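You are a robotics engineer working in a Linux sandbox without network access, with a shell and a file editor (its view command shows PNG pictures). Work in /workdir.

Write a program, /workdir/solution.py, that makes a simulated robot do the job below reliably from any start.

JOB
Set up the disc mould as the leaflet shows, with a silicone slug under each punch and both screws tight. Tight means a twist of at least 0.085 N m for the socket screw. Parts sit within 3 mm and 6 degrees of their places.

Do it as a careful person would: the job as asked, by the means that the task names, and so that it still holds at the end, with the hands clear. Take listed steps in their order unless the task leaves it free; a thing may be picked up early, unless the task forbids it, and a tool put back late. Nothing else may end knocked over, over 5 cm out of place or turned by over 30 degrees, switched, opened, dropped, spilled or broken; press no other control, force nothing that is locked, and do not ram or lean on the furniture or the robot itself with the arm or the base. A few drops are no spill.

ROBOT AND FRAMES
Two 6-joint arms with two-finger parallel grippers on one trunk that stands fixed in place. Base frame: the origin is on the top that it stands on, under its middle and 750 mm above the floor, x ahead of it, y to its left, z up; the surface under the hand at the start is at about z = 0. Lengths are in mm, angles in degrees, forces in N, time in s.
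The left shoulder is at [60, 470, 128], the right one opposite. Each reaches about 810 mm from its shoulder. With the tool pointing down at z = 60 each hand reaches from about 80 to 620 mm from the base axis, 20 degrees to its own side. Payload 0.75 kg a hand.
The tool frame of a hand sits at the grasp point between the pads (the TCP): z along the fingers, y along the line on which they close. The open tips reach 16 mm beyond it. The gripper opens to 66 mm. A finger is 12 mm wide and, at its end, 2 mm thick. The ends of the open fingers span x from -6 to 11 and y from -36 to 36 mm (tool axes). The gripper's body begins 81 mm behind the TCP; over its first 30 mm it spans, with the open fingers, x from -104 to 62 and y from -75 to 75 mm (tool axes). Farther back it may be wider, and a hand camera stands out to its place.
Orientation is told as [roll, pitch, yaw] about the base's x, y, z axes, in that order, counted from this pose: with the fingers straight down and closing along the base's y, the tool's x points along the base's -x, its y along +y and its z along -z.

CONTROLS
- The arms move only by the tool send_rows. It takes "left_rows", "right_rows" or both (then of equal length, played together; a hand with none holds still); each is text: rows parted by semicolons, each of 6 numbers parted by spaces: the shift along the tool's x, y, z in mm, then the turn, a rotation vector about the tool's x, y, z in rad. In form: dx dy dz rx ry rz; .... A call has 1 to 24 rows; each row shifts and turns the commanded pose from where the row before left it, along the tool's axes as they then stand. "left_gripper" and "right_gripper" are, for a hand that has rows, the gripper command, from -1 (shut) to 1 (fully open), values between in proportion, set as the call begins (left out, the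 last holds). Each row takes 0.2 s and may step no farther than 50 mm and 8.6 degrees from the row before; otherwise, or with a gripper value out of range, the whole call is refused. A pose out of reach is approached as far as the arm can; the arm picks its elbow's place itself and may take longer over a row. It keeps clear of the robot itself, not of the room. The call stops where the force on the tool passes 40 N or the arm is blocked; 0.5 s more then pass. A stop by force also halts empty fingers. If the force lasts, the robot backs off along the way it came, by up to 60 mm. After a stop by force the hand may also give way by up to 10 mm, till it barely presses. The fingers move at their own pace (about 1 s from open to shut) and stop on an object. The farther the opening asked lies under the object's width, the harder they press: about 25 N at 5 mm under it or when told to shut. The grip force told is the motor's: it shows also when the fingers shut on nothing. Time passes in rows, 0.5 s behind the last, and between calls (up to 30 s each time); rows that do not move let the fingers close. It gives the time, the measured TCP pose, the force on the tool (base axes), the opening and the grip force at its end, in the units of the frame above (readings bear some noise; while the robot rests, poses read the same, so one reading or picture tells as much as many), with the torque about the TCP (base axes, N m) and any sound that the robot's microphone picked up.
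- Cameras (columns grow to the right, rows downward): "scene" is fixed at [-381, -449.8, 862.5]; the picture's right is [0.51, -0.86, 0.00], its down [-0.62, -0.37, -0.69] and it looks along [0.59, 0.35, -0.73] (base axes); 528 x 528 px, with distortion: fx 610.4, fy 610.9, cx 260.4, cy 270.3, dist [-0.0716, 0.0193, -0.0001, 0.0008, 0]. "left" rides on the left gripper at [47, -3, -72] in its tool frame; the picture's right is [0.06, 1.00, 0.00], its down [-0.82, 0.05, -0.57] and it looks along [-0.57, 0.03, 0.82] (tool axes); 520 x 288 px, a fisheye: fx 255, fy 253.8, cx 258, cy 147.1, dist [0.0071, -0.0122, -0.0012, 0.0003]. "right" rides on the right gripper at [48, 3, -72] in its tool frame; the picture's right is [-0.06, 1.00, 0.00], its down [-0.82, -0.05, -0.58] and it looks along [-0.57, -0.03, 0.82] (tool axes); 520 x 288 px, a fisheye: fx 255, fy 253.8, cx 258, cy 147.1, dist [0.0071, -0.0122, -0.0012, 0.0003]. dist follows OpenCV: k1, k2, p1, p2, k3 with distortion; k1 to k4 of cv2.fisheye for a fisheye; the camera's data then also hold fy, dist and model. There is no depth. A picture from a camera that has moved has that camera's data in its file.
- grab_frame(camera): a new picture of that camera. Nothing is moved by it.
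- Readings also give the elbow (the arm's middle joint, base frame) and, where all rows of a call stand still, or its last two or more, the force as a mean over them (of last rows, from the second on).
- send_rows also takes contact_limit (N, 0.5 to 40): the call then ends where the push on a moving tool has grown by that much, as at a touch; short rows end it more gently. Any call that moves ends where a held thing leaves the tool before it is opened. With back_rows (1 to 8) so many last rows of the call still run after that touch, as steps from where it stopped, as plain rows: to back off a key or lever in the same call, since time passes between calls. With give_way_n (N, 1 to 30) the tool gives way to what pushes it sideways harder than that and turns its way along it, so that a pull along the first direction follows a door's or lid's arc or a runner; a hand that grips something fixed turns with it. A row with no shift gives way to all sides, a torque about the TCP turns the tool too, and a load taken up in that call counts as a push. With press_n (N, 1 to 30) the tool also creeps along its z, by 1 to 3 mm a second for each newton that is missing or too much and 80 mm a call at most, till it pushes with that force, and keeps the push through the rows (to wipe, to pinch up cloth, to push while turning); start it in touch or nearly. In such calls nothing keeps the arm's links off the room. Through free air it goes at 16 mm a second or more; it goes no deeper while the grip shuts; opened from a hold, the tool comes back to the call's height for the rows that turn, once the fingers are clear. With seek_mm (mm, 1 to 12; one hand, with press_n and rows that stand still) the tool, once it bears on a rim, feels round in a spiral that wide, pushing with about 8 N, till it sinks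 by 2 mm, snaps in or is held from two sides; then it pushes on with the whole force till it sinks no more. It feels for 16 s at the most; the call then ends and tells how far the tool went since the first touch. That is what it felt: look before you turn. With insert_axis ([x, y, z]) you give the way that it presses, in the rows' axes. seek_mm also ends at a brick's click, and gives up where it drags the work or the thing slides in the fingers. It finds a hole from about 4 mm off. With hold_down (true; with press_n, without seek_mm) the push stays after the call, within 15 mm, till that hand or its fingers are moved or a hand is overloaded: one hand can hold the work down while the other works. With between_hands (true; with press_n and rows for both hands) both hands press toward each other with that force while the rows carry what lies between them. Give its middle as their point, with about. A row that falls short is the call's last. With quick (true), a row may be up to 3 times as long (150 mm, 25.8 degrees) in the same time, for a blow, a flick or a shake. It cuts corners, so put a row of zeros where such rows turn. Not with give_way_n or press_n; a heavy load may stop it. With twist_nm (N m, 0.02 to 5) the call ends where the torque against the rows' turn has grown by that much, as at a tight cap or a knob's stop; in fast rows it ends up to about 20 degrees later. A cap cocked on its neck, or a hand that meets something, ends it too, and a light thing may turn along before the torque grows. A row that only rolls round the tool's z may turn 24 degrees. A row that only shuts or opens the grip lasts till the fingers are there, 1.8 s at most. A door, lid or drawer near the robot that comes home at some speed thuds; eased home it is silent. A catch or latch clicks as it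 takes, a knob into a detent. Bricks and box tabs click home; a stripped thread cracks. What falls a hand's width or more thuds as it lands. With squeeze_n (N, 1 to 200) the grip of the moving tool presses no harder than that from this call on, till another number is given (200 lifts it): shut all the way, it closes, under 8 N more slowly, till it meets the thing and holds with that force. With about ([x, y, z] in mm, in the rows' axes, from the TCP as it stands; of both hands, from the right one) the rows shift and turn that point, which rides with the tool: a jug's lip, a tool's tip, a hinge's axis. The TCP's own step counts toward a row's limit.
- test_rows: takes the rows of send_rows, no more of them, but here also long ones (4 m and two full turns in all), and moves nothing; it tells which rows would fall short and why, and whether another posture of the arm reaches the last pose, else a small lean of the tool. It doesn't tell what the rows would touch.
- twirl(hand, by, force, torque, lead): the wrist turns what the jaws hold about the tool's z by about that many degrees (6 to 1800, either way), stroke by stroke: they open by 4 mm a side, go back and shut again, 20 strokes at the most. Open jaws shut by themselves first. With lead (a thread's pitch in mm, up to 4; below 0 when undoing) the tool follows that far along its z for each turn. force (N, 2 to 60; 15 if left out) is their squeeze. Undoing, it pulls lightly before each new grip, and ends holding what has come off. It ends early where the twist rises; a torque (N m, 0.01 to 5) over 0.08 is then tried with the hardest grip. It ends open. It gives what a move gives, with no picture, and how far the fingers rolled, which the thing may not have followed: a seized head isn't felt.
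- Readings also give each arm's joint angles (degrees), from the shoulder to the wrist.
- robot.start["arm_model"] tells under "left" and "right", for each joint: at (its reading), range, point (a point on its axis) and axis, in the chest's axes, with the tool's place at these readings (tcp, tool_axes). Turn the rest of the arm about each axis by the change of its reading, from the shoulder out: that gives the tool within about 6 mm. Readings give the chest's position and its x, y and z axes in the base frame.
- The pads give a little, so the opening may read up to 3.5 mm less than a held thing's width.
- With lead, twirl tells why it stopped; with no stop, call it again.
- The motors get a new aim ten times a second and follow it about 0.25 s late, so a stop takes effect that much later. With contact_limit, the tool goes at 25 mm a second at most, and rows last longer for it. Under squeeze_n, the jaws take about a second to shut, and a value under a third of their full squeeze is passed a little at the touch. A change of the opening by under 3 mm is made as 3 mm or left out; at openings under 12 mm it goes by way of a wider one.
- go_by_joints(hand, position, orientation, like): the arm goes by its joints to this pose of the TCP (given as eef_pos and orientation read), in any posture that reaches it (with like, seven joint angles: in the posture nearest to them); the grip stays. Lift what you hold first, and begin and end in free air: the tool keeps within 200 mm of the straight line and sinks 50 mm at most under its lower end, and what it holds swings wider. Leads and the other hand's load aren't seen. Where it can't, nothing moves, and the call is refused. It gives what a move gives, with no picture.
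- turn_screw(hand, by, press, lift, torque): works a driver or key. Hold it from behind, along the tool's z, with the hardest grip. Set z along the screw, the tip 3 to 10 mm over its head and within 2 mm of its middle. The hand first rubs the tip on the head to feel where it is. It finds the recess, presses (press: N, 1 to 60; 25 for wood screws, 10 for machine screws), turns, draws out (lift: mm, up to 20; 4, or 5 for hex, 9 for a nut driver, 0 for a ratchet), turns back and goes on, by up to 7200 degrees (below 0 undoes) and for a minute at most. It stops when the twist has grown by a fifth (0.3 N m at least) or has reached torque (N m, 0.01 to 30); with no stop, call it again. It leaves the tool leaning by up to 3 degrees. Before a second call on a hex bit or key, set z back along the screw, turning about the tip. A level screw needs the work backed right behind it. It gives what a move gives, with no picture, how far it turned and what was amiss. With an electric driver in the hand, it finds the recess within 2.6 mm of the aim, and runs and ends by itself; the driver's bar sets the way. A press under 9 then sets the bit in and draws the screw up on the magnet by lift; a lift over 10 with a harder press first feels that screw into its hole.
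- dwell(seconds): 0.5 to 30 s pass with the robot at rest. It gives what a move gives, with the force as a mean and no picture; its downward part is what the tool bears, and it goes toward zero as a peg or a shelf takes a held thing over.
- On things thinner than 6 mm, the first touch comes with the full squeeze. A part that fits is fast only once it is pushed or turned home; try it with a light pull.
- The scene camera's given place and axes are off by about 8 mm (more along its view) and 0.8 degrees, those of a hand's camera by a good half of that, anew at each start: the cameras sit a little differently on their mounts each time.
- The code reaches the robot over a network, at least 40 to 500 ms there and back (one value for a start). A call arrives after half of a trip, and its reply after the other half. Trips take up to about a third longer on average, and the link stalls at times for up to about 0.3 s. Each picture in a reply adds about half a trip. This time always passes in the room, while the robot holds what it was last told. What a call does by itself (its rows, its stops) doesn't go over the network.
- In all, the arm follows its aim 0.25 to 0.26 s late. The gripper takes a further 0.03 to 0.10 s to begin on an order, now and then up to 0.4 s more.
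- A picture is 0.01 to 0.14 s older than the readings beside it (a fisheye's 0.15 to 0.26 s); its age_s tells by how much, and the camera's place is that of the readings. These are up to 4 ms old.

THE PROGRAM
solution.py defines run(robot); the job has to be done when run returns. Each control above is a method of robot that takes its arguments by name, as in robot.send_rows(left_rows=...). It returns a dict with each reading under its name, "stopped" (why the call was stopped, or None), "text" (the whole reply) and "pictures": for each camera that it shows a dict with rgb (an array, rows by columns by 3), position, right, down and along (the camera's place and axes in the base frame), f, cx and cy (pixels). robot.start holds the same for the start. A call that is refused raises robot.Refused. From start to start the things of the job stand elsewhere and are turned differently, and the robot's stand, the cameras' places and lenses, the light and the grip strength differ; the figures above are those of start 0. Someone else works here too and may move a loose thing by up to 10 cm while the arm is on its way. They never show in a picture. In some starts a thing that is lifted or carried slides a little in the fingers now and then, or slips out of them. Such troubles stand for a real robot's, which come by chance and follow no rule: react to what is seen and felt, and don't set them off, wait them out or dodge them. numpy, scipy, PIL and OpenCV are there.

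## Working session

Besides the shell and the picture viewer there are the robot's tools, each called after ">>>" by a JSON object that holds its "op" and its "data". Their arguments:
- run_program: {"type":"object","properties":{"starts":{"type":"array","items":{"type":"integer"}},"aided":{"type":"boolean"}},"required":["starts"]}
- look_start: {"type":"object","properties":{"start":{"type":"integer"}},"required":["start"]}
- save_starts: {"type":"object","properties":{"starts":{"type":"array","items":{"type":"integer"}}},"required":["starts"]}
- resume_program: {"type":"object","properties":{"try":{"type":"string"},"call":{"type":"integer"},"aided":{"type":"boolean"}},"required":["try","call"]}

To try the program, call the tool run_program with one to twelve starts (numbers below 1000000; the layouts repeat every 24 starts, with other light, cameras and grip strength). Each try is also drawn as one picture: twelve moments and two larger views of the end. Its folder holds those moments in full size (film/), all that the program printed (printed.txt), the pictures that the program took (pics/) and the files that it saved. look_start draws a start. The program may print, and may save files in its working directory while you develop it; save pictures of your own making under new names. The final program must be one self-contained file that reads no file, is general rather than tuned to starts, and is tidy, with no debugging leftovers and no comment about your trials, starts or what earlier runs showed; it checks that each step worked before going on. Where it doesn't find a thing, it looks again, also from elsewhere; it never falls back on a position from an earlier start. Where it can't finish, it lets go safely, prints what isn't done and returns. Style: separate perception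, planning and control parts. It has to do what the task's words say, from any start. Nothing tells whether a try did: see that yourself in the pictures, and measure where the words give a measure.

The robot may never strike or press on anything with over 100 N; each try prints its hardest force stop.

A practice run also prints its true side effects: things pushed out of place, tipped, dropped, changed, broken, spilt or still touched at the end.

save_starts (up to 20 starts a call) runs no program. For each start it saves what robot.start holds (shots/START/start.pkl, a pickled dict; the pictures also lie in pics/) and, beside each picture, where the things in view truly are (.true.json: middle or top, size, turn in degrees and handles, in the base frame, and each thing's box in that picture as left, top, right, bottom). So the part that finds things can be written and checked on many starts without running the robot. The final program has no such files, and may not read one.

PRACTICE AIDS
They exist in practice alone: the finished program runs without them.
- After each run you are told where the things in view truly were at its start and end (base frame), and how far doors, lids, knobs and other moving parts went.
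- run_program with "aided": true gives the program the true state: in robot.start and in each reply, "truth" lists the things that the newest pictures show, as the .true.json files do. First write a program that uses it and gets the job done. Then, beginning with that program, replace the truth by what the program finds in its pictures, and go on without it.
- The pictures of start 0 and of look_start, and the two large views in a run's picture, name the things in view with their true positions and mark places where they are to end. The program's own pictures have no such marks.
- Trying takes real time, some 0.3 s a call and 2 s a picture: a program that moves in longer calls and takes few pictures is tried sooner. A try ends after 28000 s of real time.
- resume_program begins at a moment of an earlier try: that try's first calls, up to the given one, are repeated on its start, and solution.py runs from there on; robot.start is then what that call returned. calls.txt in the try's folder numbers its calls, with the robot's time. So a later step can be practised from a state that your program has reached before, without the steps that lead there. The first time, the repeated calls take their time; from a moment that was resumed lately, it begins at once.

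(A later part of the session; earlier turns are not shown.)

```bash
cd /workdir && cat src/22_calib.py src/30_kin.py src/32_plan.py
```

```text
# ======================================================================================================
# Perception: where the hands truly are
# ======================================================================================================

MOUNT_SPREAD = ((2.6, 2.6, 5.5), 0.45)
READING_SPREAD = spread(0.35, 0.12)


def fit_mount(pictures, tool_camera):
    """The camera's true pose on the gripper and its covariance, from the fingers in its pictures."""
    covariance = spread(*MOUNT_SPREAD)
    guess = inv(tool_camera)
    fits = [fit_around(picture, Fingers(picture.opening), guess, covariance, star(3.5), COARSE) for picture in pictures]
    best = max(fits, key=lambda fit: fit.score)
    if best.score < 0.5:
        raise Trouble("the hand camera does not show the fingers")
    fits = [fit_shape(picture, Fingers(picture.opening), guess, covariance, start=best.pose) for picture in pictures]
    fits = [fit for fit in fits if fit.score > 0.85 * best.score]
    step = np.mean([step_of(inv(best.pose) @ fit.pose) for fit in fits], axis=0)
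    return inv(best.pose @ step_pose(step)), inv(inv(covariance) + 2 * best.information)


@dataclass
class Sighting:
    """A flat part on the bench, as one picture shows it."""
    side: str
    joints: np.ndarray
    fit: Fit
    landmark: Thing


class Calibration:
    """Turns joint readings into true poses. It learns the arms' errors from flat parts seen from several places.

    Per arm it estimates six joint offsets, the sag of shoulder and elbow, and a small step of the camera's mount.
    """

    SIZE = 14

    def __init__(self, arms):
        self.arms = arms
        self.errors = {side: np.zeros(self.SIZE) for side in arms}
        self.mounts, self.priors = {}, {}
        self.sightings = []

    def set_mount(self, side, tool_camera, covariance):
        self.mounts[side] = tool_camera
        prior = np.diag(np.r_[1.2, 0.8, 0.8, 3.0, 1.5, 2.0, 0.5, 0.5, np.ones(6)] ** 2)
        prior[8:, 8:] = covariance
        self.priors[side] = inv(prior)

    def mount(self, side):
        return step_pose(self.errors[side][8:]) @ self.mounts[side]

    def error_map(self, side, joints):
        """The joints' errors per unit of the first eight estimated values."""
        _, points, _ = self.arms[side].chain(joints)
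        levers = [norm((points[4] - points[k])[:2]) / 300 - typical for k, typical in ((1, 1.3), (2, 0.9))]
        return np.c_[np.eye(6), np.eye(6)[:, 1:3] * levers]

    def offset(self, side, joints):
        return self.error_map(side, joints) @ self.errors[side][:8]

    def tool(self, side, joints):
        """The true pose of the tool at these joint readings."""
        return self.arms[side].tool(joints + self.offset(side, joints))

    def camera(self, picture):
        return self.tool(picture.side, picture.joints) @ self.mount(picture.side)

    def joints(self, side, tool):
        """The joint readings at which the tool truly has this pose."""
        true = self.arms[side].joints(tool)
        return true - self.offset(side, true - self.offset(side, true))

    def add(self, picture, fit, landmark):
        self.sightings.append(Sighting(picture.side, picture.joints, fit, landmark))
        for _ in range(2):
            self.improve()

    def improve(self):
        """One Gauss-Newton step on the arms' errors and the landmarks' places."""
        landmarks = list({id(s.landmark): s.landmark for s in self.sightings}.values())
        first = {side: k * self.SIZE for k, side in enumerate(self.arms)}
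        base = self.SIZE * len(self.arms)
        size = base + 3 * len(landmarks)
        normal, pull = 1e-6 * np.eye(size), np.zeros(size)
        for side, prior in self.priors.items():
            own = slice(first[side], first[side] + self.SIZE)
            normal[own, own] += prior
            pull[own] -= prior @ self.errors[side]
        for sighting in self.sightings:
            side, error_map = sighting.side, self.error_map(sighting.side, sighting.joints)
            true = sighting.joints + error_map @ self.errors[side][:8]
            tool_part = self.mount(side) @ sighting.fit.pose
            seen = self.arms[side].tool(true) @ tool_part
            miss = step_of(inv(sighting.landmark.pose) @ seen)
            slopes = np.zeros((6, size))
            by_joints = np.kron(np.eye(2), seen[:3, :3].T) @ self.arms[side].jacobian(true, seen[:3, 3])
            slopes[:, first[side]:first[side] + self.SIZE] = np.c_[by_joints @ error_map, adjoint(inv(tool_part))]
            at = base + 3 * landmarks.index(sighting.landmark)
            slopes[(0, 1, 5), (at, at + 1, at + 2)] = -1
            weight = inv(inv(sighting.fit.information + inv(spread(50, 20))) + spread_in(inv(tool_part), READING_SPREAD))
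            weight /= 1 + miss @ weight @ miss / 60 * (len(self.sightings) > 6)
            normal += slopes.T @ weight @ slopes
            pull -= slopes.T @ weight @ miss
        step = np.linalg.solve(normal, pull)
        for side in self.arms:
            self.errors[side] += step[first[side]:first[side] + self.SIZE]
        for landmark, (x, y, yaw) in zip(landmarks, step[base:].reshape(-1, 3)):
            landmark.pose = landmark.pose @ flat_pose(x, y, np.degrees(yaw))


# ======================================================================================================
# Planning: kinematics
# ======================================================================================================

class Arm:
    """Kinematics of one arm. Joints, in degrees: waist, shoulder, elbow, forearm roll, wrist pitch, wrist roll."""

    UPPER = np.array([59.55, 0.0, 300.0])
    FOREARM = 300.0
    HAND = 199.7
    LOW = np.array([-170.0, -100.0, 22.0, -100.0, 12.0, -171.0])
    HIGH = np.array([170.0, 66.0, 165.0, 100.0, 122.0, 171.0])

    def __init__(self, side):
        self.sign = 1 if side == "right" else -1
        self.shoulder = np.array([60.0, -470.0 * self.sign, 128.0])

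    def chain(self, joints):
        """The joints' axes, a point on each, and the tool's pose."""
        s = self.sign
        local_axes = ((0, 0, s), (0, 1, 0), (0, 1, 0), (s, 0, 0), (0, 1, 0), (s, 0, 0))
        links = ((0, 0, 0), self.UPPER, (self.FOREARM, 0, 0), (0, 0, 0), (0, 0, 0), (self.HAND, 0, 0))
        rotation, point, axes, points = np.eye(3), self.shoulder, [], []
        for angle, axis, link in zip(np.radians(joints - np.array([0, 0, 90, 0, 0, 0])), local_axes, links):
            axes.append(rotation @ axis)
            points.append(point)
            rotation = rotation @ turn(np.multiply(axis, angle))
            point = point + rotation @ link
        return np.array(axes), np.array(points), pose(point, rotation @ turn((0, np.pi / 2, 0)))

    def tool(self, joints):
        return self.chain(joints)[2]

    def jacobian(self, joints, point=None):
        """Shift of a point on the tool and turn of the tool, per degree of each joint."""
        axes, points, tool = self.chain(joints)
        point = tool[:3, 3] if point is None else point
        return np.radians(np.vstack([np.cross(axes, point - points).T, axes.T]))

    def joints(self, tool):
        """Joints for a tool pose, with the elbow up and the wrist bent down; stretched where out of reach."""
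        wrist = tool[:3, 3] - self.HAND * tool[:3, 2] - self.shoulder
        azimuth = np.arctan2(wrist[1], wrist[0])
        upper, span = norm(self.UPPER), norm(wrist)
        at_shoulder = np.arccos(np.clip((upper ** 2 + span ** 2 - self.FOREARM ** 2) / (2 * upper * span), -1, 1))
        at_elbow = np.arccos(np.clip((upper ** 2 + self.FOREARM ** 2 - span ** 2) / (2 * upper * self.FOREARM), -1, 1))
        crank = np.arctan2(self.UPPER[0], self.UPPER[2])
        shoulder = np.pi / 2 - np.arcsin(wrist[2] / span) - at_shoulder - crank
        elbow = np.pi - at_elbow + crank
        forearm = turn(UP * azimuth) @ turn((0, shoulder + elbow - np.pi / 2, 0))
        m = forearm.T @ tool[:3, :3] @ turn((0, -np.pi / 2, 0))
        wrist_joints = (self.sign * np.arctan2(m[1, 0], -m[2, 0]), np.arccos(np.clip(m[0, 0], -1, 1)),
                        self.sign * np.arctan2(m[0, 1], m[0, 2]))
        return np.degrees(np.r_[self.sign * azimuth, shoulder, elbow, wrist_joints])

    def margin(self, joints):
        """Degrees to the nearest joint limit."""
        return min((joints - self.LOW).min(), (self.HIGH - joints).min())

    def overhang(self, joints):
        """How far the top of the upper arm leans out behind the shoulder, away from the bench's middle."""
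        return -self.UPPER[2] * np.sin(np.radians(joints[1])) * np.sin(np.radians(joints[0]))

    def between(self, start, end, pace=38.0):
        """Joints on the way from start to end, near enough to each other for one row each, slower at both ends."""
        samples = [self.tool(start + (end - start) * share) for share in np.linspace(0, 1, 5)]
        gaps = np.array([pose_gap(a, b) for a, b in zip(samples, samples[1:])])
        count = int(4 * max(norm(gaps[:, :3], axis=1).max(), 290 * norm(gaps[:, 3:], axis=1).max()) / pace) + 1
        shares = np.r_[0.4, np.arange(1, count), count - 0.4, count] / count
        return [start + (end - start) * share for share in shares]


def tool_at(place, heading, lean=0.0):
    """The tool's pose with its camera facing this way, and its fingers leaning forward; in degrees."""
    return pose(place, turn(UP * np.radians(heading)) @ turn((0, -np.radians(lean), 0)) @ TOOL_DOWN)


# ======================================================================================================
# Planning: clearances and paths
# ======================================================================================================

# Balls (x, y, z, radius) that cover the gripper, in the tool's frame; a finger's y counts from the half opening.
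FINGER_BALLS = np.array([(0.5, 1, 14.5, 1.8), (6.5, 1, 14.5, 1.8), (-1, 2.5, 8, 3), (7, 2.5, 8, 3), (-3, 4.5, 0, 4.5),
                         (7, 4.5, 0, 4.5), (-5, 7, -10, 7), (8, 7, -10, 7), (-9, 11, -25, 11), (8, 11, -25, 11),
                         (-12, 13, -45, 16), (12, 13, -45, 16), (0, 13, -62, 20)], float)
BODY_BALLS = np.array([(0, y, -85, 26) for y in (-62, -31, 0, 31, 62)]
                      + [(x, y, z, 30) for x, z in ((-95, -117), (-68, -122)) for y in (-10, 10)]
                      + [(-35, 0, -115, 32), (48, 0, -82, 19), (0, 0, -120, 40), (0, 0, -160, 40), (0, 0, -200, 42)], float)
LINK_RADIUS = 38.0
MOST_OVERHANG = {"left": 150.0, "right": 48.0}

MAST = (Thing(Round("mast", "grey", ((51.0, 0.0, 42.0), (37.0, 42.0, 102.0))), pose()),
        Thing(Round("pole", "grey", ((21.0, 0.0, 600.0),)), pose((-3, 0, 95), turn((0, np.radians(-18), 0)))))
ARM_FOOT = Round("arm's foot", "black", ((100.0, 0.0, 20.0), (58.0, 20.0, 85.0), (45.0, 85.0, 150.0)))


class Space:
    """The room that one hand has among obstacles, with its fingers so far open and perhaps a thing in them."""

    def __init__(self, side, obstacles, opening, held=None):
        self.side, self.arm = side, Arm(side)
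        self.obstacles = [*obstacles, *MAST, Thing(ARM_FOOT, pose(self.arm.shoulder * (1, 1, 0)))]
        fingers = FINGER_BALLS + (0, opening / 2, 0, 0)
        self.balls = np.vstack([fingers, fingers * (1, -1, 1, 1), BODY_BALLS])
        if held is not None:
            skin = carry(held.pose, held.shape.skin())
            self.balls = np.vstack([self.balls, np.c_[skin, np.full(len(skin), 4.0)]])

    def clearance(self, postures):
        """For each posture, the least gap to anything. Past a joint limit it is below zero."""
        centres, limits = [], []
        for joints in postures:
            _, points, tool = self.arm.chain(joints)
            forearm = points[2] + np.linspace(0, 0.85, 6)[:, None] * (points[4] - points[2])
            centres.append(np.vstack([carry(tool, self.balls[:, :3]), forearm]))
            limits.append(min(5 * self.arm.margin(joints), MOST_OVERHANG[self.side] - self.arm.overhang(joints)))
        centres, radii = np.array(centres), np.r_[self.balls[:, 3], np.full(6, LINK_RADIUS)]
        gaps = np.where(radii > 10, centres[..., 2], np.inf)
        flat = centres.reshape(-1, 3)
        for thing in self.obstacles:
            gaps = np.minimum(gaps, thing.shape.distance(carry(inv(thing.pose), flat)).reshape(gaps.shape))
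        limits = np.array(limits)
        return np.minimum((gaps - radii).min(1), np.where(limits < 0, limits, np.inf))

    def postures(self, tools):
        """Joints for tool poses, and their clearances; out of reach they are far below zero."""
        postures = [self.arm.joints(tool) for tool in tools]
        reached = [norm(pose_gap(self.arm.tool(joints), tool)[:3]) < 0.5 for joints, tool in zip(postures, tools)]
        return np.array(postures), np.where(reached, self.clearance(postures), -100.0)

    def passable(self, start, end, slack):
        """Whether the way keeps its distance; near its ends, as much as these ends have will do."""
        count = int(np.abs((end - start) / (3, 3, 3, 8, 6, 10)).max()) + 3
        gaps = self.clearance(np.linspace(start, end, count))
        steps = np.arange(count)
        return np.all(gaps >= np.minimum(slack, np.minimum(gaps[0] + 2 * steps, gaps[-1] + 2 * steps[::-1]) - 1.5))

    def stations(self, start, end):
        """Postures that a path from start to end may go by, the shortest detours first."""
        over = [self.arm.joints(shifted(self.arm.tool(joints), shift + UP * rise))
                for joints in (start, (start + end) / 2, end) for rise in (35, 80, 130)
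                for shift in [0 * UP, *ring(0, 0, 0, 0.8 * rise, 6)[0]]]
        high = [np.array([waist, shoulder, elbow, 0, pitch, roll])
                for waist in (start[0], (start[0] + end[0]) / 2, end[0], 40, 65)
                for shoulder, elbow, pitch in ((-8, 100, 105), (-8, 85, 110), (5, 85, 100))
                for roll in (start[5], (start[5] + end[5]) / 2, end[5])]
        options = np.array(over + high)
        options = options[self.clearance(options) > 20]
        return sorted(options, key=lambda via: effort(start, via) + effort(via, end))

    def path(self, start, end):
        """Stations in joint space after the start."""
        for slack in (20.0, 8.0):
            if self.passable(start, end, slack):
                return [end]
            stations = self.stations(start, end)
            outward, inward = [], []
            for via in stations:
                leaves, arrives = self.passable(start, via, slack), self.passable(via, end, slack)
                if leaves and arrives:
                    return [via, end]
                outward += [via] * bool(leaves)
                inward += [via] * bool(arrives)
            for first, second in sorted(itertools.product(outward[:12], inward[:12]), key=lambda pair: effort(*pair)):
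                if self.passable(first, second, slack):
                    return [first, second, end]
        raise Trouble(f"the {self.side} arm finds no free way")


def effort(start, end):
    return norm((end - start) * (1, 1, 1, 0.4, 0.5, 0.15))


# ======================================================================================================
# Planning: grasps
# ======================================================================================================

@dataclass(frozen=True)
class Handling:
    """How a kind of part is taken and set in. Heights count from the part's foot."""
    side: str
    tips: float      # the height at which the fingertips grip
    width: float     # the part's width there
    opening: float   # the fingers' opening while they come down around it
    rise: float      # how far it is lifted straight up
    squeeze: float = 200.0


HANDLING = {
    INSERT: Handling("left", 27.0, 25.0, 44.0, 45.0),
    RETAINER: Handling("left", 4.0, 50.0, 66.0, 50.0),
    PRESS_PLATE: Handling("left", 4.0, 50.0, 66.0, 50.0),
    SCREW: Handling("right", 21.0, 9.5, 26.0, 30.0),
    SLUG: Handling("right", 5.5, 17.0, 34.0, 40.0),
    PUNCH: Handling("right", 19.5, 24.5, 42.0, 40.0),
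    PILLAR: Handling("right", 64.0, 12.0, 30.0, 36.0),
    THERMOMETER: Handling("right", 38.5, 30.0, 48.0, 36.0),
}
PINCH = np.array([3.0, 0.0, 15.5])
LEANS = (0, 8, 16, 24, 32, -8, -16, -24)
HOVER = 26.0


def grasp_pose(shape, part, heading, lean):
    """The tool's pose that grips an upright part."""
    return tool_at(part[:3, 3] + UP * HANDLING[shape].tips, heading, lean) @ pose(-PINCH)


def headings_for(shape, part):
    if isinstance(shape, Block):
        return yaw_of(part) + np.array([0.0, 180.0])
    return np.arange(0.0, 360.0, 15.0)


def strain(space, tool, rises):
    """How ill a tool pose, and the way up from it, suits the arm; infinite where it will not do."""
    postures, gaps = space.postures([shifted(tool, UP * rise) for rise in rises])
    if gaps.min() < 1.0 or np.abs(np.diff(postures, axis=0)).max() > 60:
        return np.inf
    waist, shoulder, elbow, forearm, pitch, roll = postures[0]
    return (12 / gaps.min() + (forearm / 25) ** 2 + abs(roll) / 70 + (max(50 - elbow, 0) / 12) ** 2
            + (max(40 - pitch, 0) / 12) ** 2 + 4 / (1 + min(space.arm.margin(joints) for joints in postures)))


def best_heading(space, shape, part, lean, rises, headings=None):
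    """The strain and the heading of the easiest grasp with this lean."""
    headings = headings_for(shape, part) if headings is None else headings
    return min((strain(space, grasp_pose(shape, part, heading, lean), rises), heading) for heading in headings)


def plan_grasp(thing, seat, depth, obstacles):
    """The lean, and the heading for taking a part, that also suit its seat."""
    shape, handling = thing.shape, HANDLING[thing.shape]
    others = [other for other in obstacles if other is not thing]
    taking = Space(handling.side, others, handling.opening)
    setting = Space(handling.side, others, handling.width + 6)
    best = (np.inf, 0, 0)
    for lean in LEANS:
        if abs(lean) / 6 >= best[0]:
            continue
        cost, heading = best_heading(taking, shape, thing.pose, lean, (0, 12, HOVER, handling.rise))
        if cost < best[0]:
            turned = [heading - yaw_of(thing.pose) + yaw_of(seat) + half for half in (0, 180)]
            cost += best_heading(setting, shape, seat, lean, (0, depth + 8, depth + HOVER),
                                 turned if isinstance(shape, Block) else None)[0]
            best = min(best, (cost + abs(lean) / 6, lean, heading))
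    if not np.isfinite(best[0]):
        raise Trouble(f"no grasp suits the {shape.name}")
    return best[1:]
```

```bash
cd /workdir && cat src/50_hand.py src/52_insert.py
```

```text
# ======================================================================================================
# Control: one hand
# ======================================================================================================

class Bump(Trouble):
    """A move was stopped."""


def read_pose(reply, side):
    angles = Rotation.from_euler("xyz", reply[f"{side}_orientation"], degrees=True)
    return pose(reply[f"{side}_eef_pos"], angles.as_matrix() @ TOOL_DOWN)


def rows_text(rows):
    return "; ".join(" ".join(f"{value:.5f}" for value in row) for row in rows)


class Hand:
    """Takes a hand to true poses. Its commands lead the soft joints by their sag and their friction."""

    FRICTION = np.array([0.17, 0.6, 0.33, 0.2, 0.25, 0.2])
    ROWS_PER_CALL = 24

    def __init__(self, robot, side, calibration):
        self.robot, self.side, self.calibration = robot, side, calibration
        self.arm = calibration.arms[side]
        self.reply = robot.start
        self.command = read_pose(self.reply, side)
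        self.in_step = False
        self.heading = np.zeros(6)
        self.trim = np.zeros(6)

    @property
    def joints(self):
        return self.arm.joints(read_pose(self.reply, self.side))

    @property
    def tool(self):
        return self.calibration.tool(self.side, self.joints)

    @property
    def opening(self):
        return self.reply[f"{self.side}_finger_gap"]

    @property
    def force(self):
        return np.array(self.reply[f"{self.side}_ft_force"])

    def lead(self, joints):
        _, points, _ = self.arm.chain(joints)
        reach = norm((points[4] - points[1])[:2]) / 450
        return np.array([0, -0.9 * reach, -0.47, 0, -0.15, 0]) + self.trim + self.FRICTION * self.heading

    def send(self, rows, opening=None, **options):
        """Sends rows. Returns why they were stopped, if they were."""
        if opening is not None:
            options[f"{self.side}_gripper"] = float(np.clip(opening / 33 - 1, -1, 1))
        for first in range(0, len(rows), self.ROWS_PER_CALL):
            part = rows[first:first + self.ROWS_PER_CALL]
            self.reply = self.robot.send_rows(**{f"{self.side}_rows": rows_text(part)}, **options)
            for row in part:
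                self.command = self.command @ step_pose(row)
            if self.reply["stopped"] or "press_n" in options:
                self.lose_step()
            if self.reply["stopped"]:
                return self.reply["stopped"]
        return None

    def lose_step(self):
        """The robot has changed its commanded pose by itself."""
        self.command, self.in_step = read_pose(self.reply, self.side), False

    def regain_step(self):
        """Sets the commanded pose anew. The hand has to be in free air."""
        if not self.in_step:
            self.command = self.arm.tool(self.joints + self.lead(self.joints) - self.FRICTION * self.heading)
            angles = Rotation.from_matrix(self.command[:3, :3] @ TOOL_DOWN).as_euler("xyz", degrees=True)
            self.reply = self.robot.go_by_joints(hand=self.side, position=self.command[:3, 3].tolist(),
                                                 orientation=angles.tolist())
            self.in_step = True

    def rows_along(self, path):
        """Rows that take the joint readings along a path."""
        rows, before, command = [], self.joints, self.command
        for joints in path:
            moves = np.abs(joints - before) > 0.04
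            self.heading = np.where(moves, np.sign(joints - before), self.heading)
            before = np.where(moves, joints, before)
            after = self.arm.tool(joints + self.lead(joints))
            step = step_of(inv(command) @ after)
            count = int(max(norm(step[:3]) / 48, norm(step[3:]) / 0.147)) + 1
            between = [command @ step_pose(step * k / count) for k in range(count + 1)]
            rows += [step_of(inv(a) @ b) for a, b in zip(between, between[1:])]
            command = after
        return rows

    def follow(self, path, **options):
        stopped = self.send(self.rows_along(path), **options)
        if stopped:
            raise Bump(f"the {self.side} arm was stopped: {stopped}")

    def swing(self, *stations, **options):
        """Goes through these joint readings in free air."""
        self.regain_step()
        stations = (self.joints,) + stations
        self.follow([joints for a, b in zip(stations, stations[1:]) for joints in self.arm.between(a, b)], **options)

    def line_to(self, target, pace):
        """Joint readings along the straight way to a true pose, so many mm apart."""
        start = self.tool
        step = step_of(inv(start) @ target)
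        count = int(max(norm(step[:3]), 200 * norm(step[3:])) / pace) + 1
        return [self.calibration.joints(self.side, start @ step_pose(step * (k + 1) / count)) for k in range(count)]

    def slide(self, target, pace=12.0, **options):
        self.follow(self.line_to(target, pace), **options)

    def settle(self, target, tolerance=0.6, point=(0, 0, 0), tries=6):
        """Corrects in free air until a point of the tool is where the true pose puts it. Returns what it misses by."""
        goal = self.calibration.joints(self.side, target)
        for attempt in range(tries + 1):
            miss = norm(carry(self.tool, point) - carry(target, point))
            if miss < tolerance or attempt == tries:
                return miss
            error = goal - self.joints
            self.trim += np.where(error * self.heading > 0, 0.8, 0.4) * np.clip(error, -0.7, 0.7)
            self.follow([goal])

    def nudge(self, *turns):
        """Turns the joints' commands by these degrees, one row each. The other joints keep theirs, and stay stuck."""
        aim, commands = self.arm.joints(self.command), [self.command]
        for change in turns:
            heading = np.where(np.abs(change) > 1e-6, np.sign(change), self.heading)
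            aim = aim + change + 0.8 * self.FRICTION * (heading - self.heading)
            self.heading = heading
            commands.append(self.arm.tool(aim))
        stopped = self.send([step_of(inv(a) @ b) for a, b in zip(commands, commands[1:])])
        if stopped:
            raise Bump(f"the {self.side} arm was stopped: {stopped}")

    def set_opening(self, opening, **options):
        self.send(np.zeros((1, 6)), opening, **options)

    def look(self):
        data = self.robot.grab_frame(camera=self.side)["pictures"][self.side]
        picture = Picture(data, self.side, self.joints, self.opening)
        if self.side in self.calibration.mounts:
            picture.mask_fingers(self.calibration.mount(self.side))
        return picture


# ======================================================================================================
# Control: setting a held part into a hole
# ======================================================================================================

WAIST, SHOULDER, ELBOW, FOREARM, PITCH, ROLL = np.eye(6)


class Probe:
    """Fine moves of one point of the tool, such as a held part's foot, made with as few joints as will do.

    The force readings are too rough for light parts. A touch shows instead as a lag: the point stays behind its
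    command, and the soft arm presses with about 1.5 N for each millimetre of it.
    """

    GAP = 3.0
    TOUCH = 2.8

    def __init__(self, hand, point):
        self.hand, self.point = hand, point
        self.free_lag = self.lag

    @property
    def place(self):
        return carry(self.hand.tool, self.point)

    @property
    def lag(self):
        hand = self.hand
        return carry(hand.arm.tool(hand.joints) - hand.command, self.point)[2]

    @property
    def slopes(self):
        return self.hand.arm.jacobian(self.hand.arm.joints(self.hand.tool), self.place)

    def lift(self, rise):
        """Raises or lowers the point by the shoulder alone."""
        count = int(abs(rise) / 3) + 1
        self.hand.nudge(*[SHOULDER * rise / self.slopes[2, 1] / count] * count)

    def hover(self, height):
        """Comes to rest a little over a height, on the way down."""
        for _ in range(8):
            gap = self.place[2] - height
            if gap < self.GAP - 1.3 or self.hand.heading[1] < 0 and gap < self.GAP + 1.0:
                self.lift(self.GAP + 2.5 - gap)
            elif gap > self.GAP + 1.2 or self.hand.heading[1] < 0:
                self.lift(self.GAP - gap)
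            else:
                break
        self.free_lag = self.lag

    def aim(self, goal, tolerance, tries=10):
        """Corrects by waist and elbow until the shoulder alone would bring the point down on the goal."""
        for _ in range(tries):
            if not self.GAP - 1.7 < self.place[2] - goal[2] < self.GAP + 3:
                self.hover(goal[2])
            slopes = self.slopes[:3, :3]
            change = np.linalg.solve(slopes, goal - self.place)
            misses = np.array([change[0] * norm(slopes[:2, 0]),
                               change[2] * norm(slopes[:2, 2] - slopes[:2, 1] * slopes[2, 2] / slopes[2, 1])])
            if norm(misses) < tolerance:
                break
            share = np.where(np.abs(misses) > 0.6 * tolerance, np.where(np.abs(misses) > 1.5, 0.9, 0.7), 0)
            self.hand.nudge(WAIST * change[0] * share[0] + ELBOW * change[2] * share[1])
        self.free_lag = self.lag

    @property
    def bears(self):
        return self.lag - self.free_lag > self.TOUCH

    def peck(self, height):
        """Goes down by the shoulder to a height, or until it bears on something."""
        for _ in range(12):
            if self.place[2] < height or self.bears:
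                break
            self.lift(-1.6)
        return self.place[2] < height

    def sink(self, height):
        """Goes straight down to a height, or until it bears on something."""
        for _ in range(40):
            if self.place[2] < height or self.bears:
                break
            change = np.linalg.solve(self.slopes, np.r_[0, 0, -2.2, 0, 0, 0])
            self.hand.nudge(change * (np.abs(change) > 0.02))
        return self.place[2] < height

    def wiggle(self, radius, twist=0.0):
        """Rubs round a circle by waist and wrist, and perhaps twists to and fro by some degrees."""
        slopes = self.slopes
        across, along = radius / norm(slopes[:2, 0]), radius / norm(slopes[:2, 4])
        angles = np.linspace(0, 4 * np.pi, 17)
        offsets = [np.sin(angle / 4) * (WAIST * across * np.cos(angle) + PITCH * along * np.sin(angle)
                                        + ROLL * twist * np.sin(1.5 * angle)) for angle in angles]
        self.hand.nudge(*np.diff(offsets, axis=0))
```

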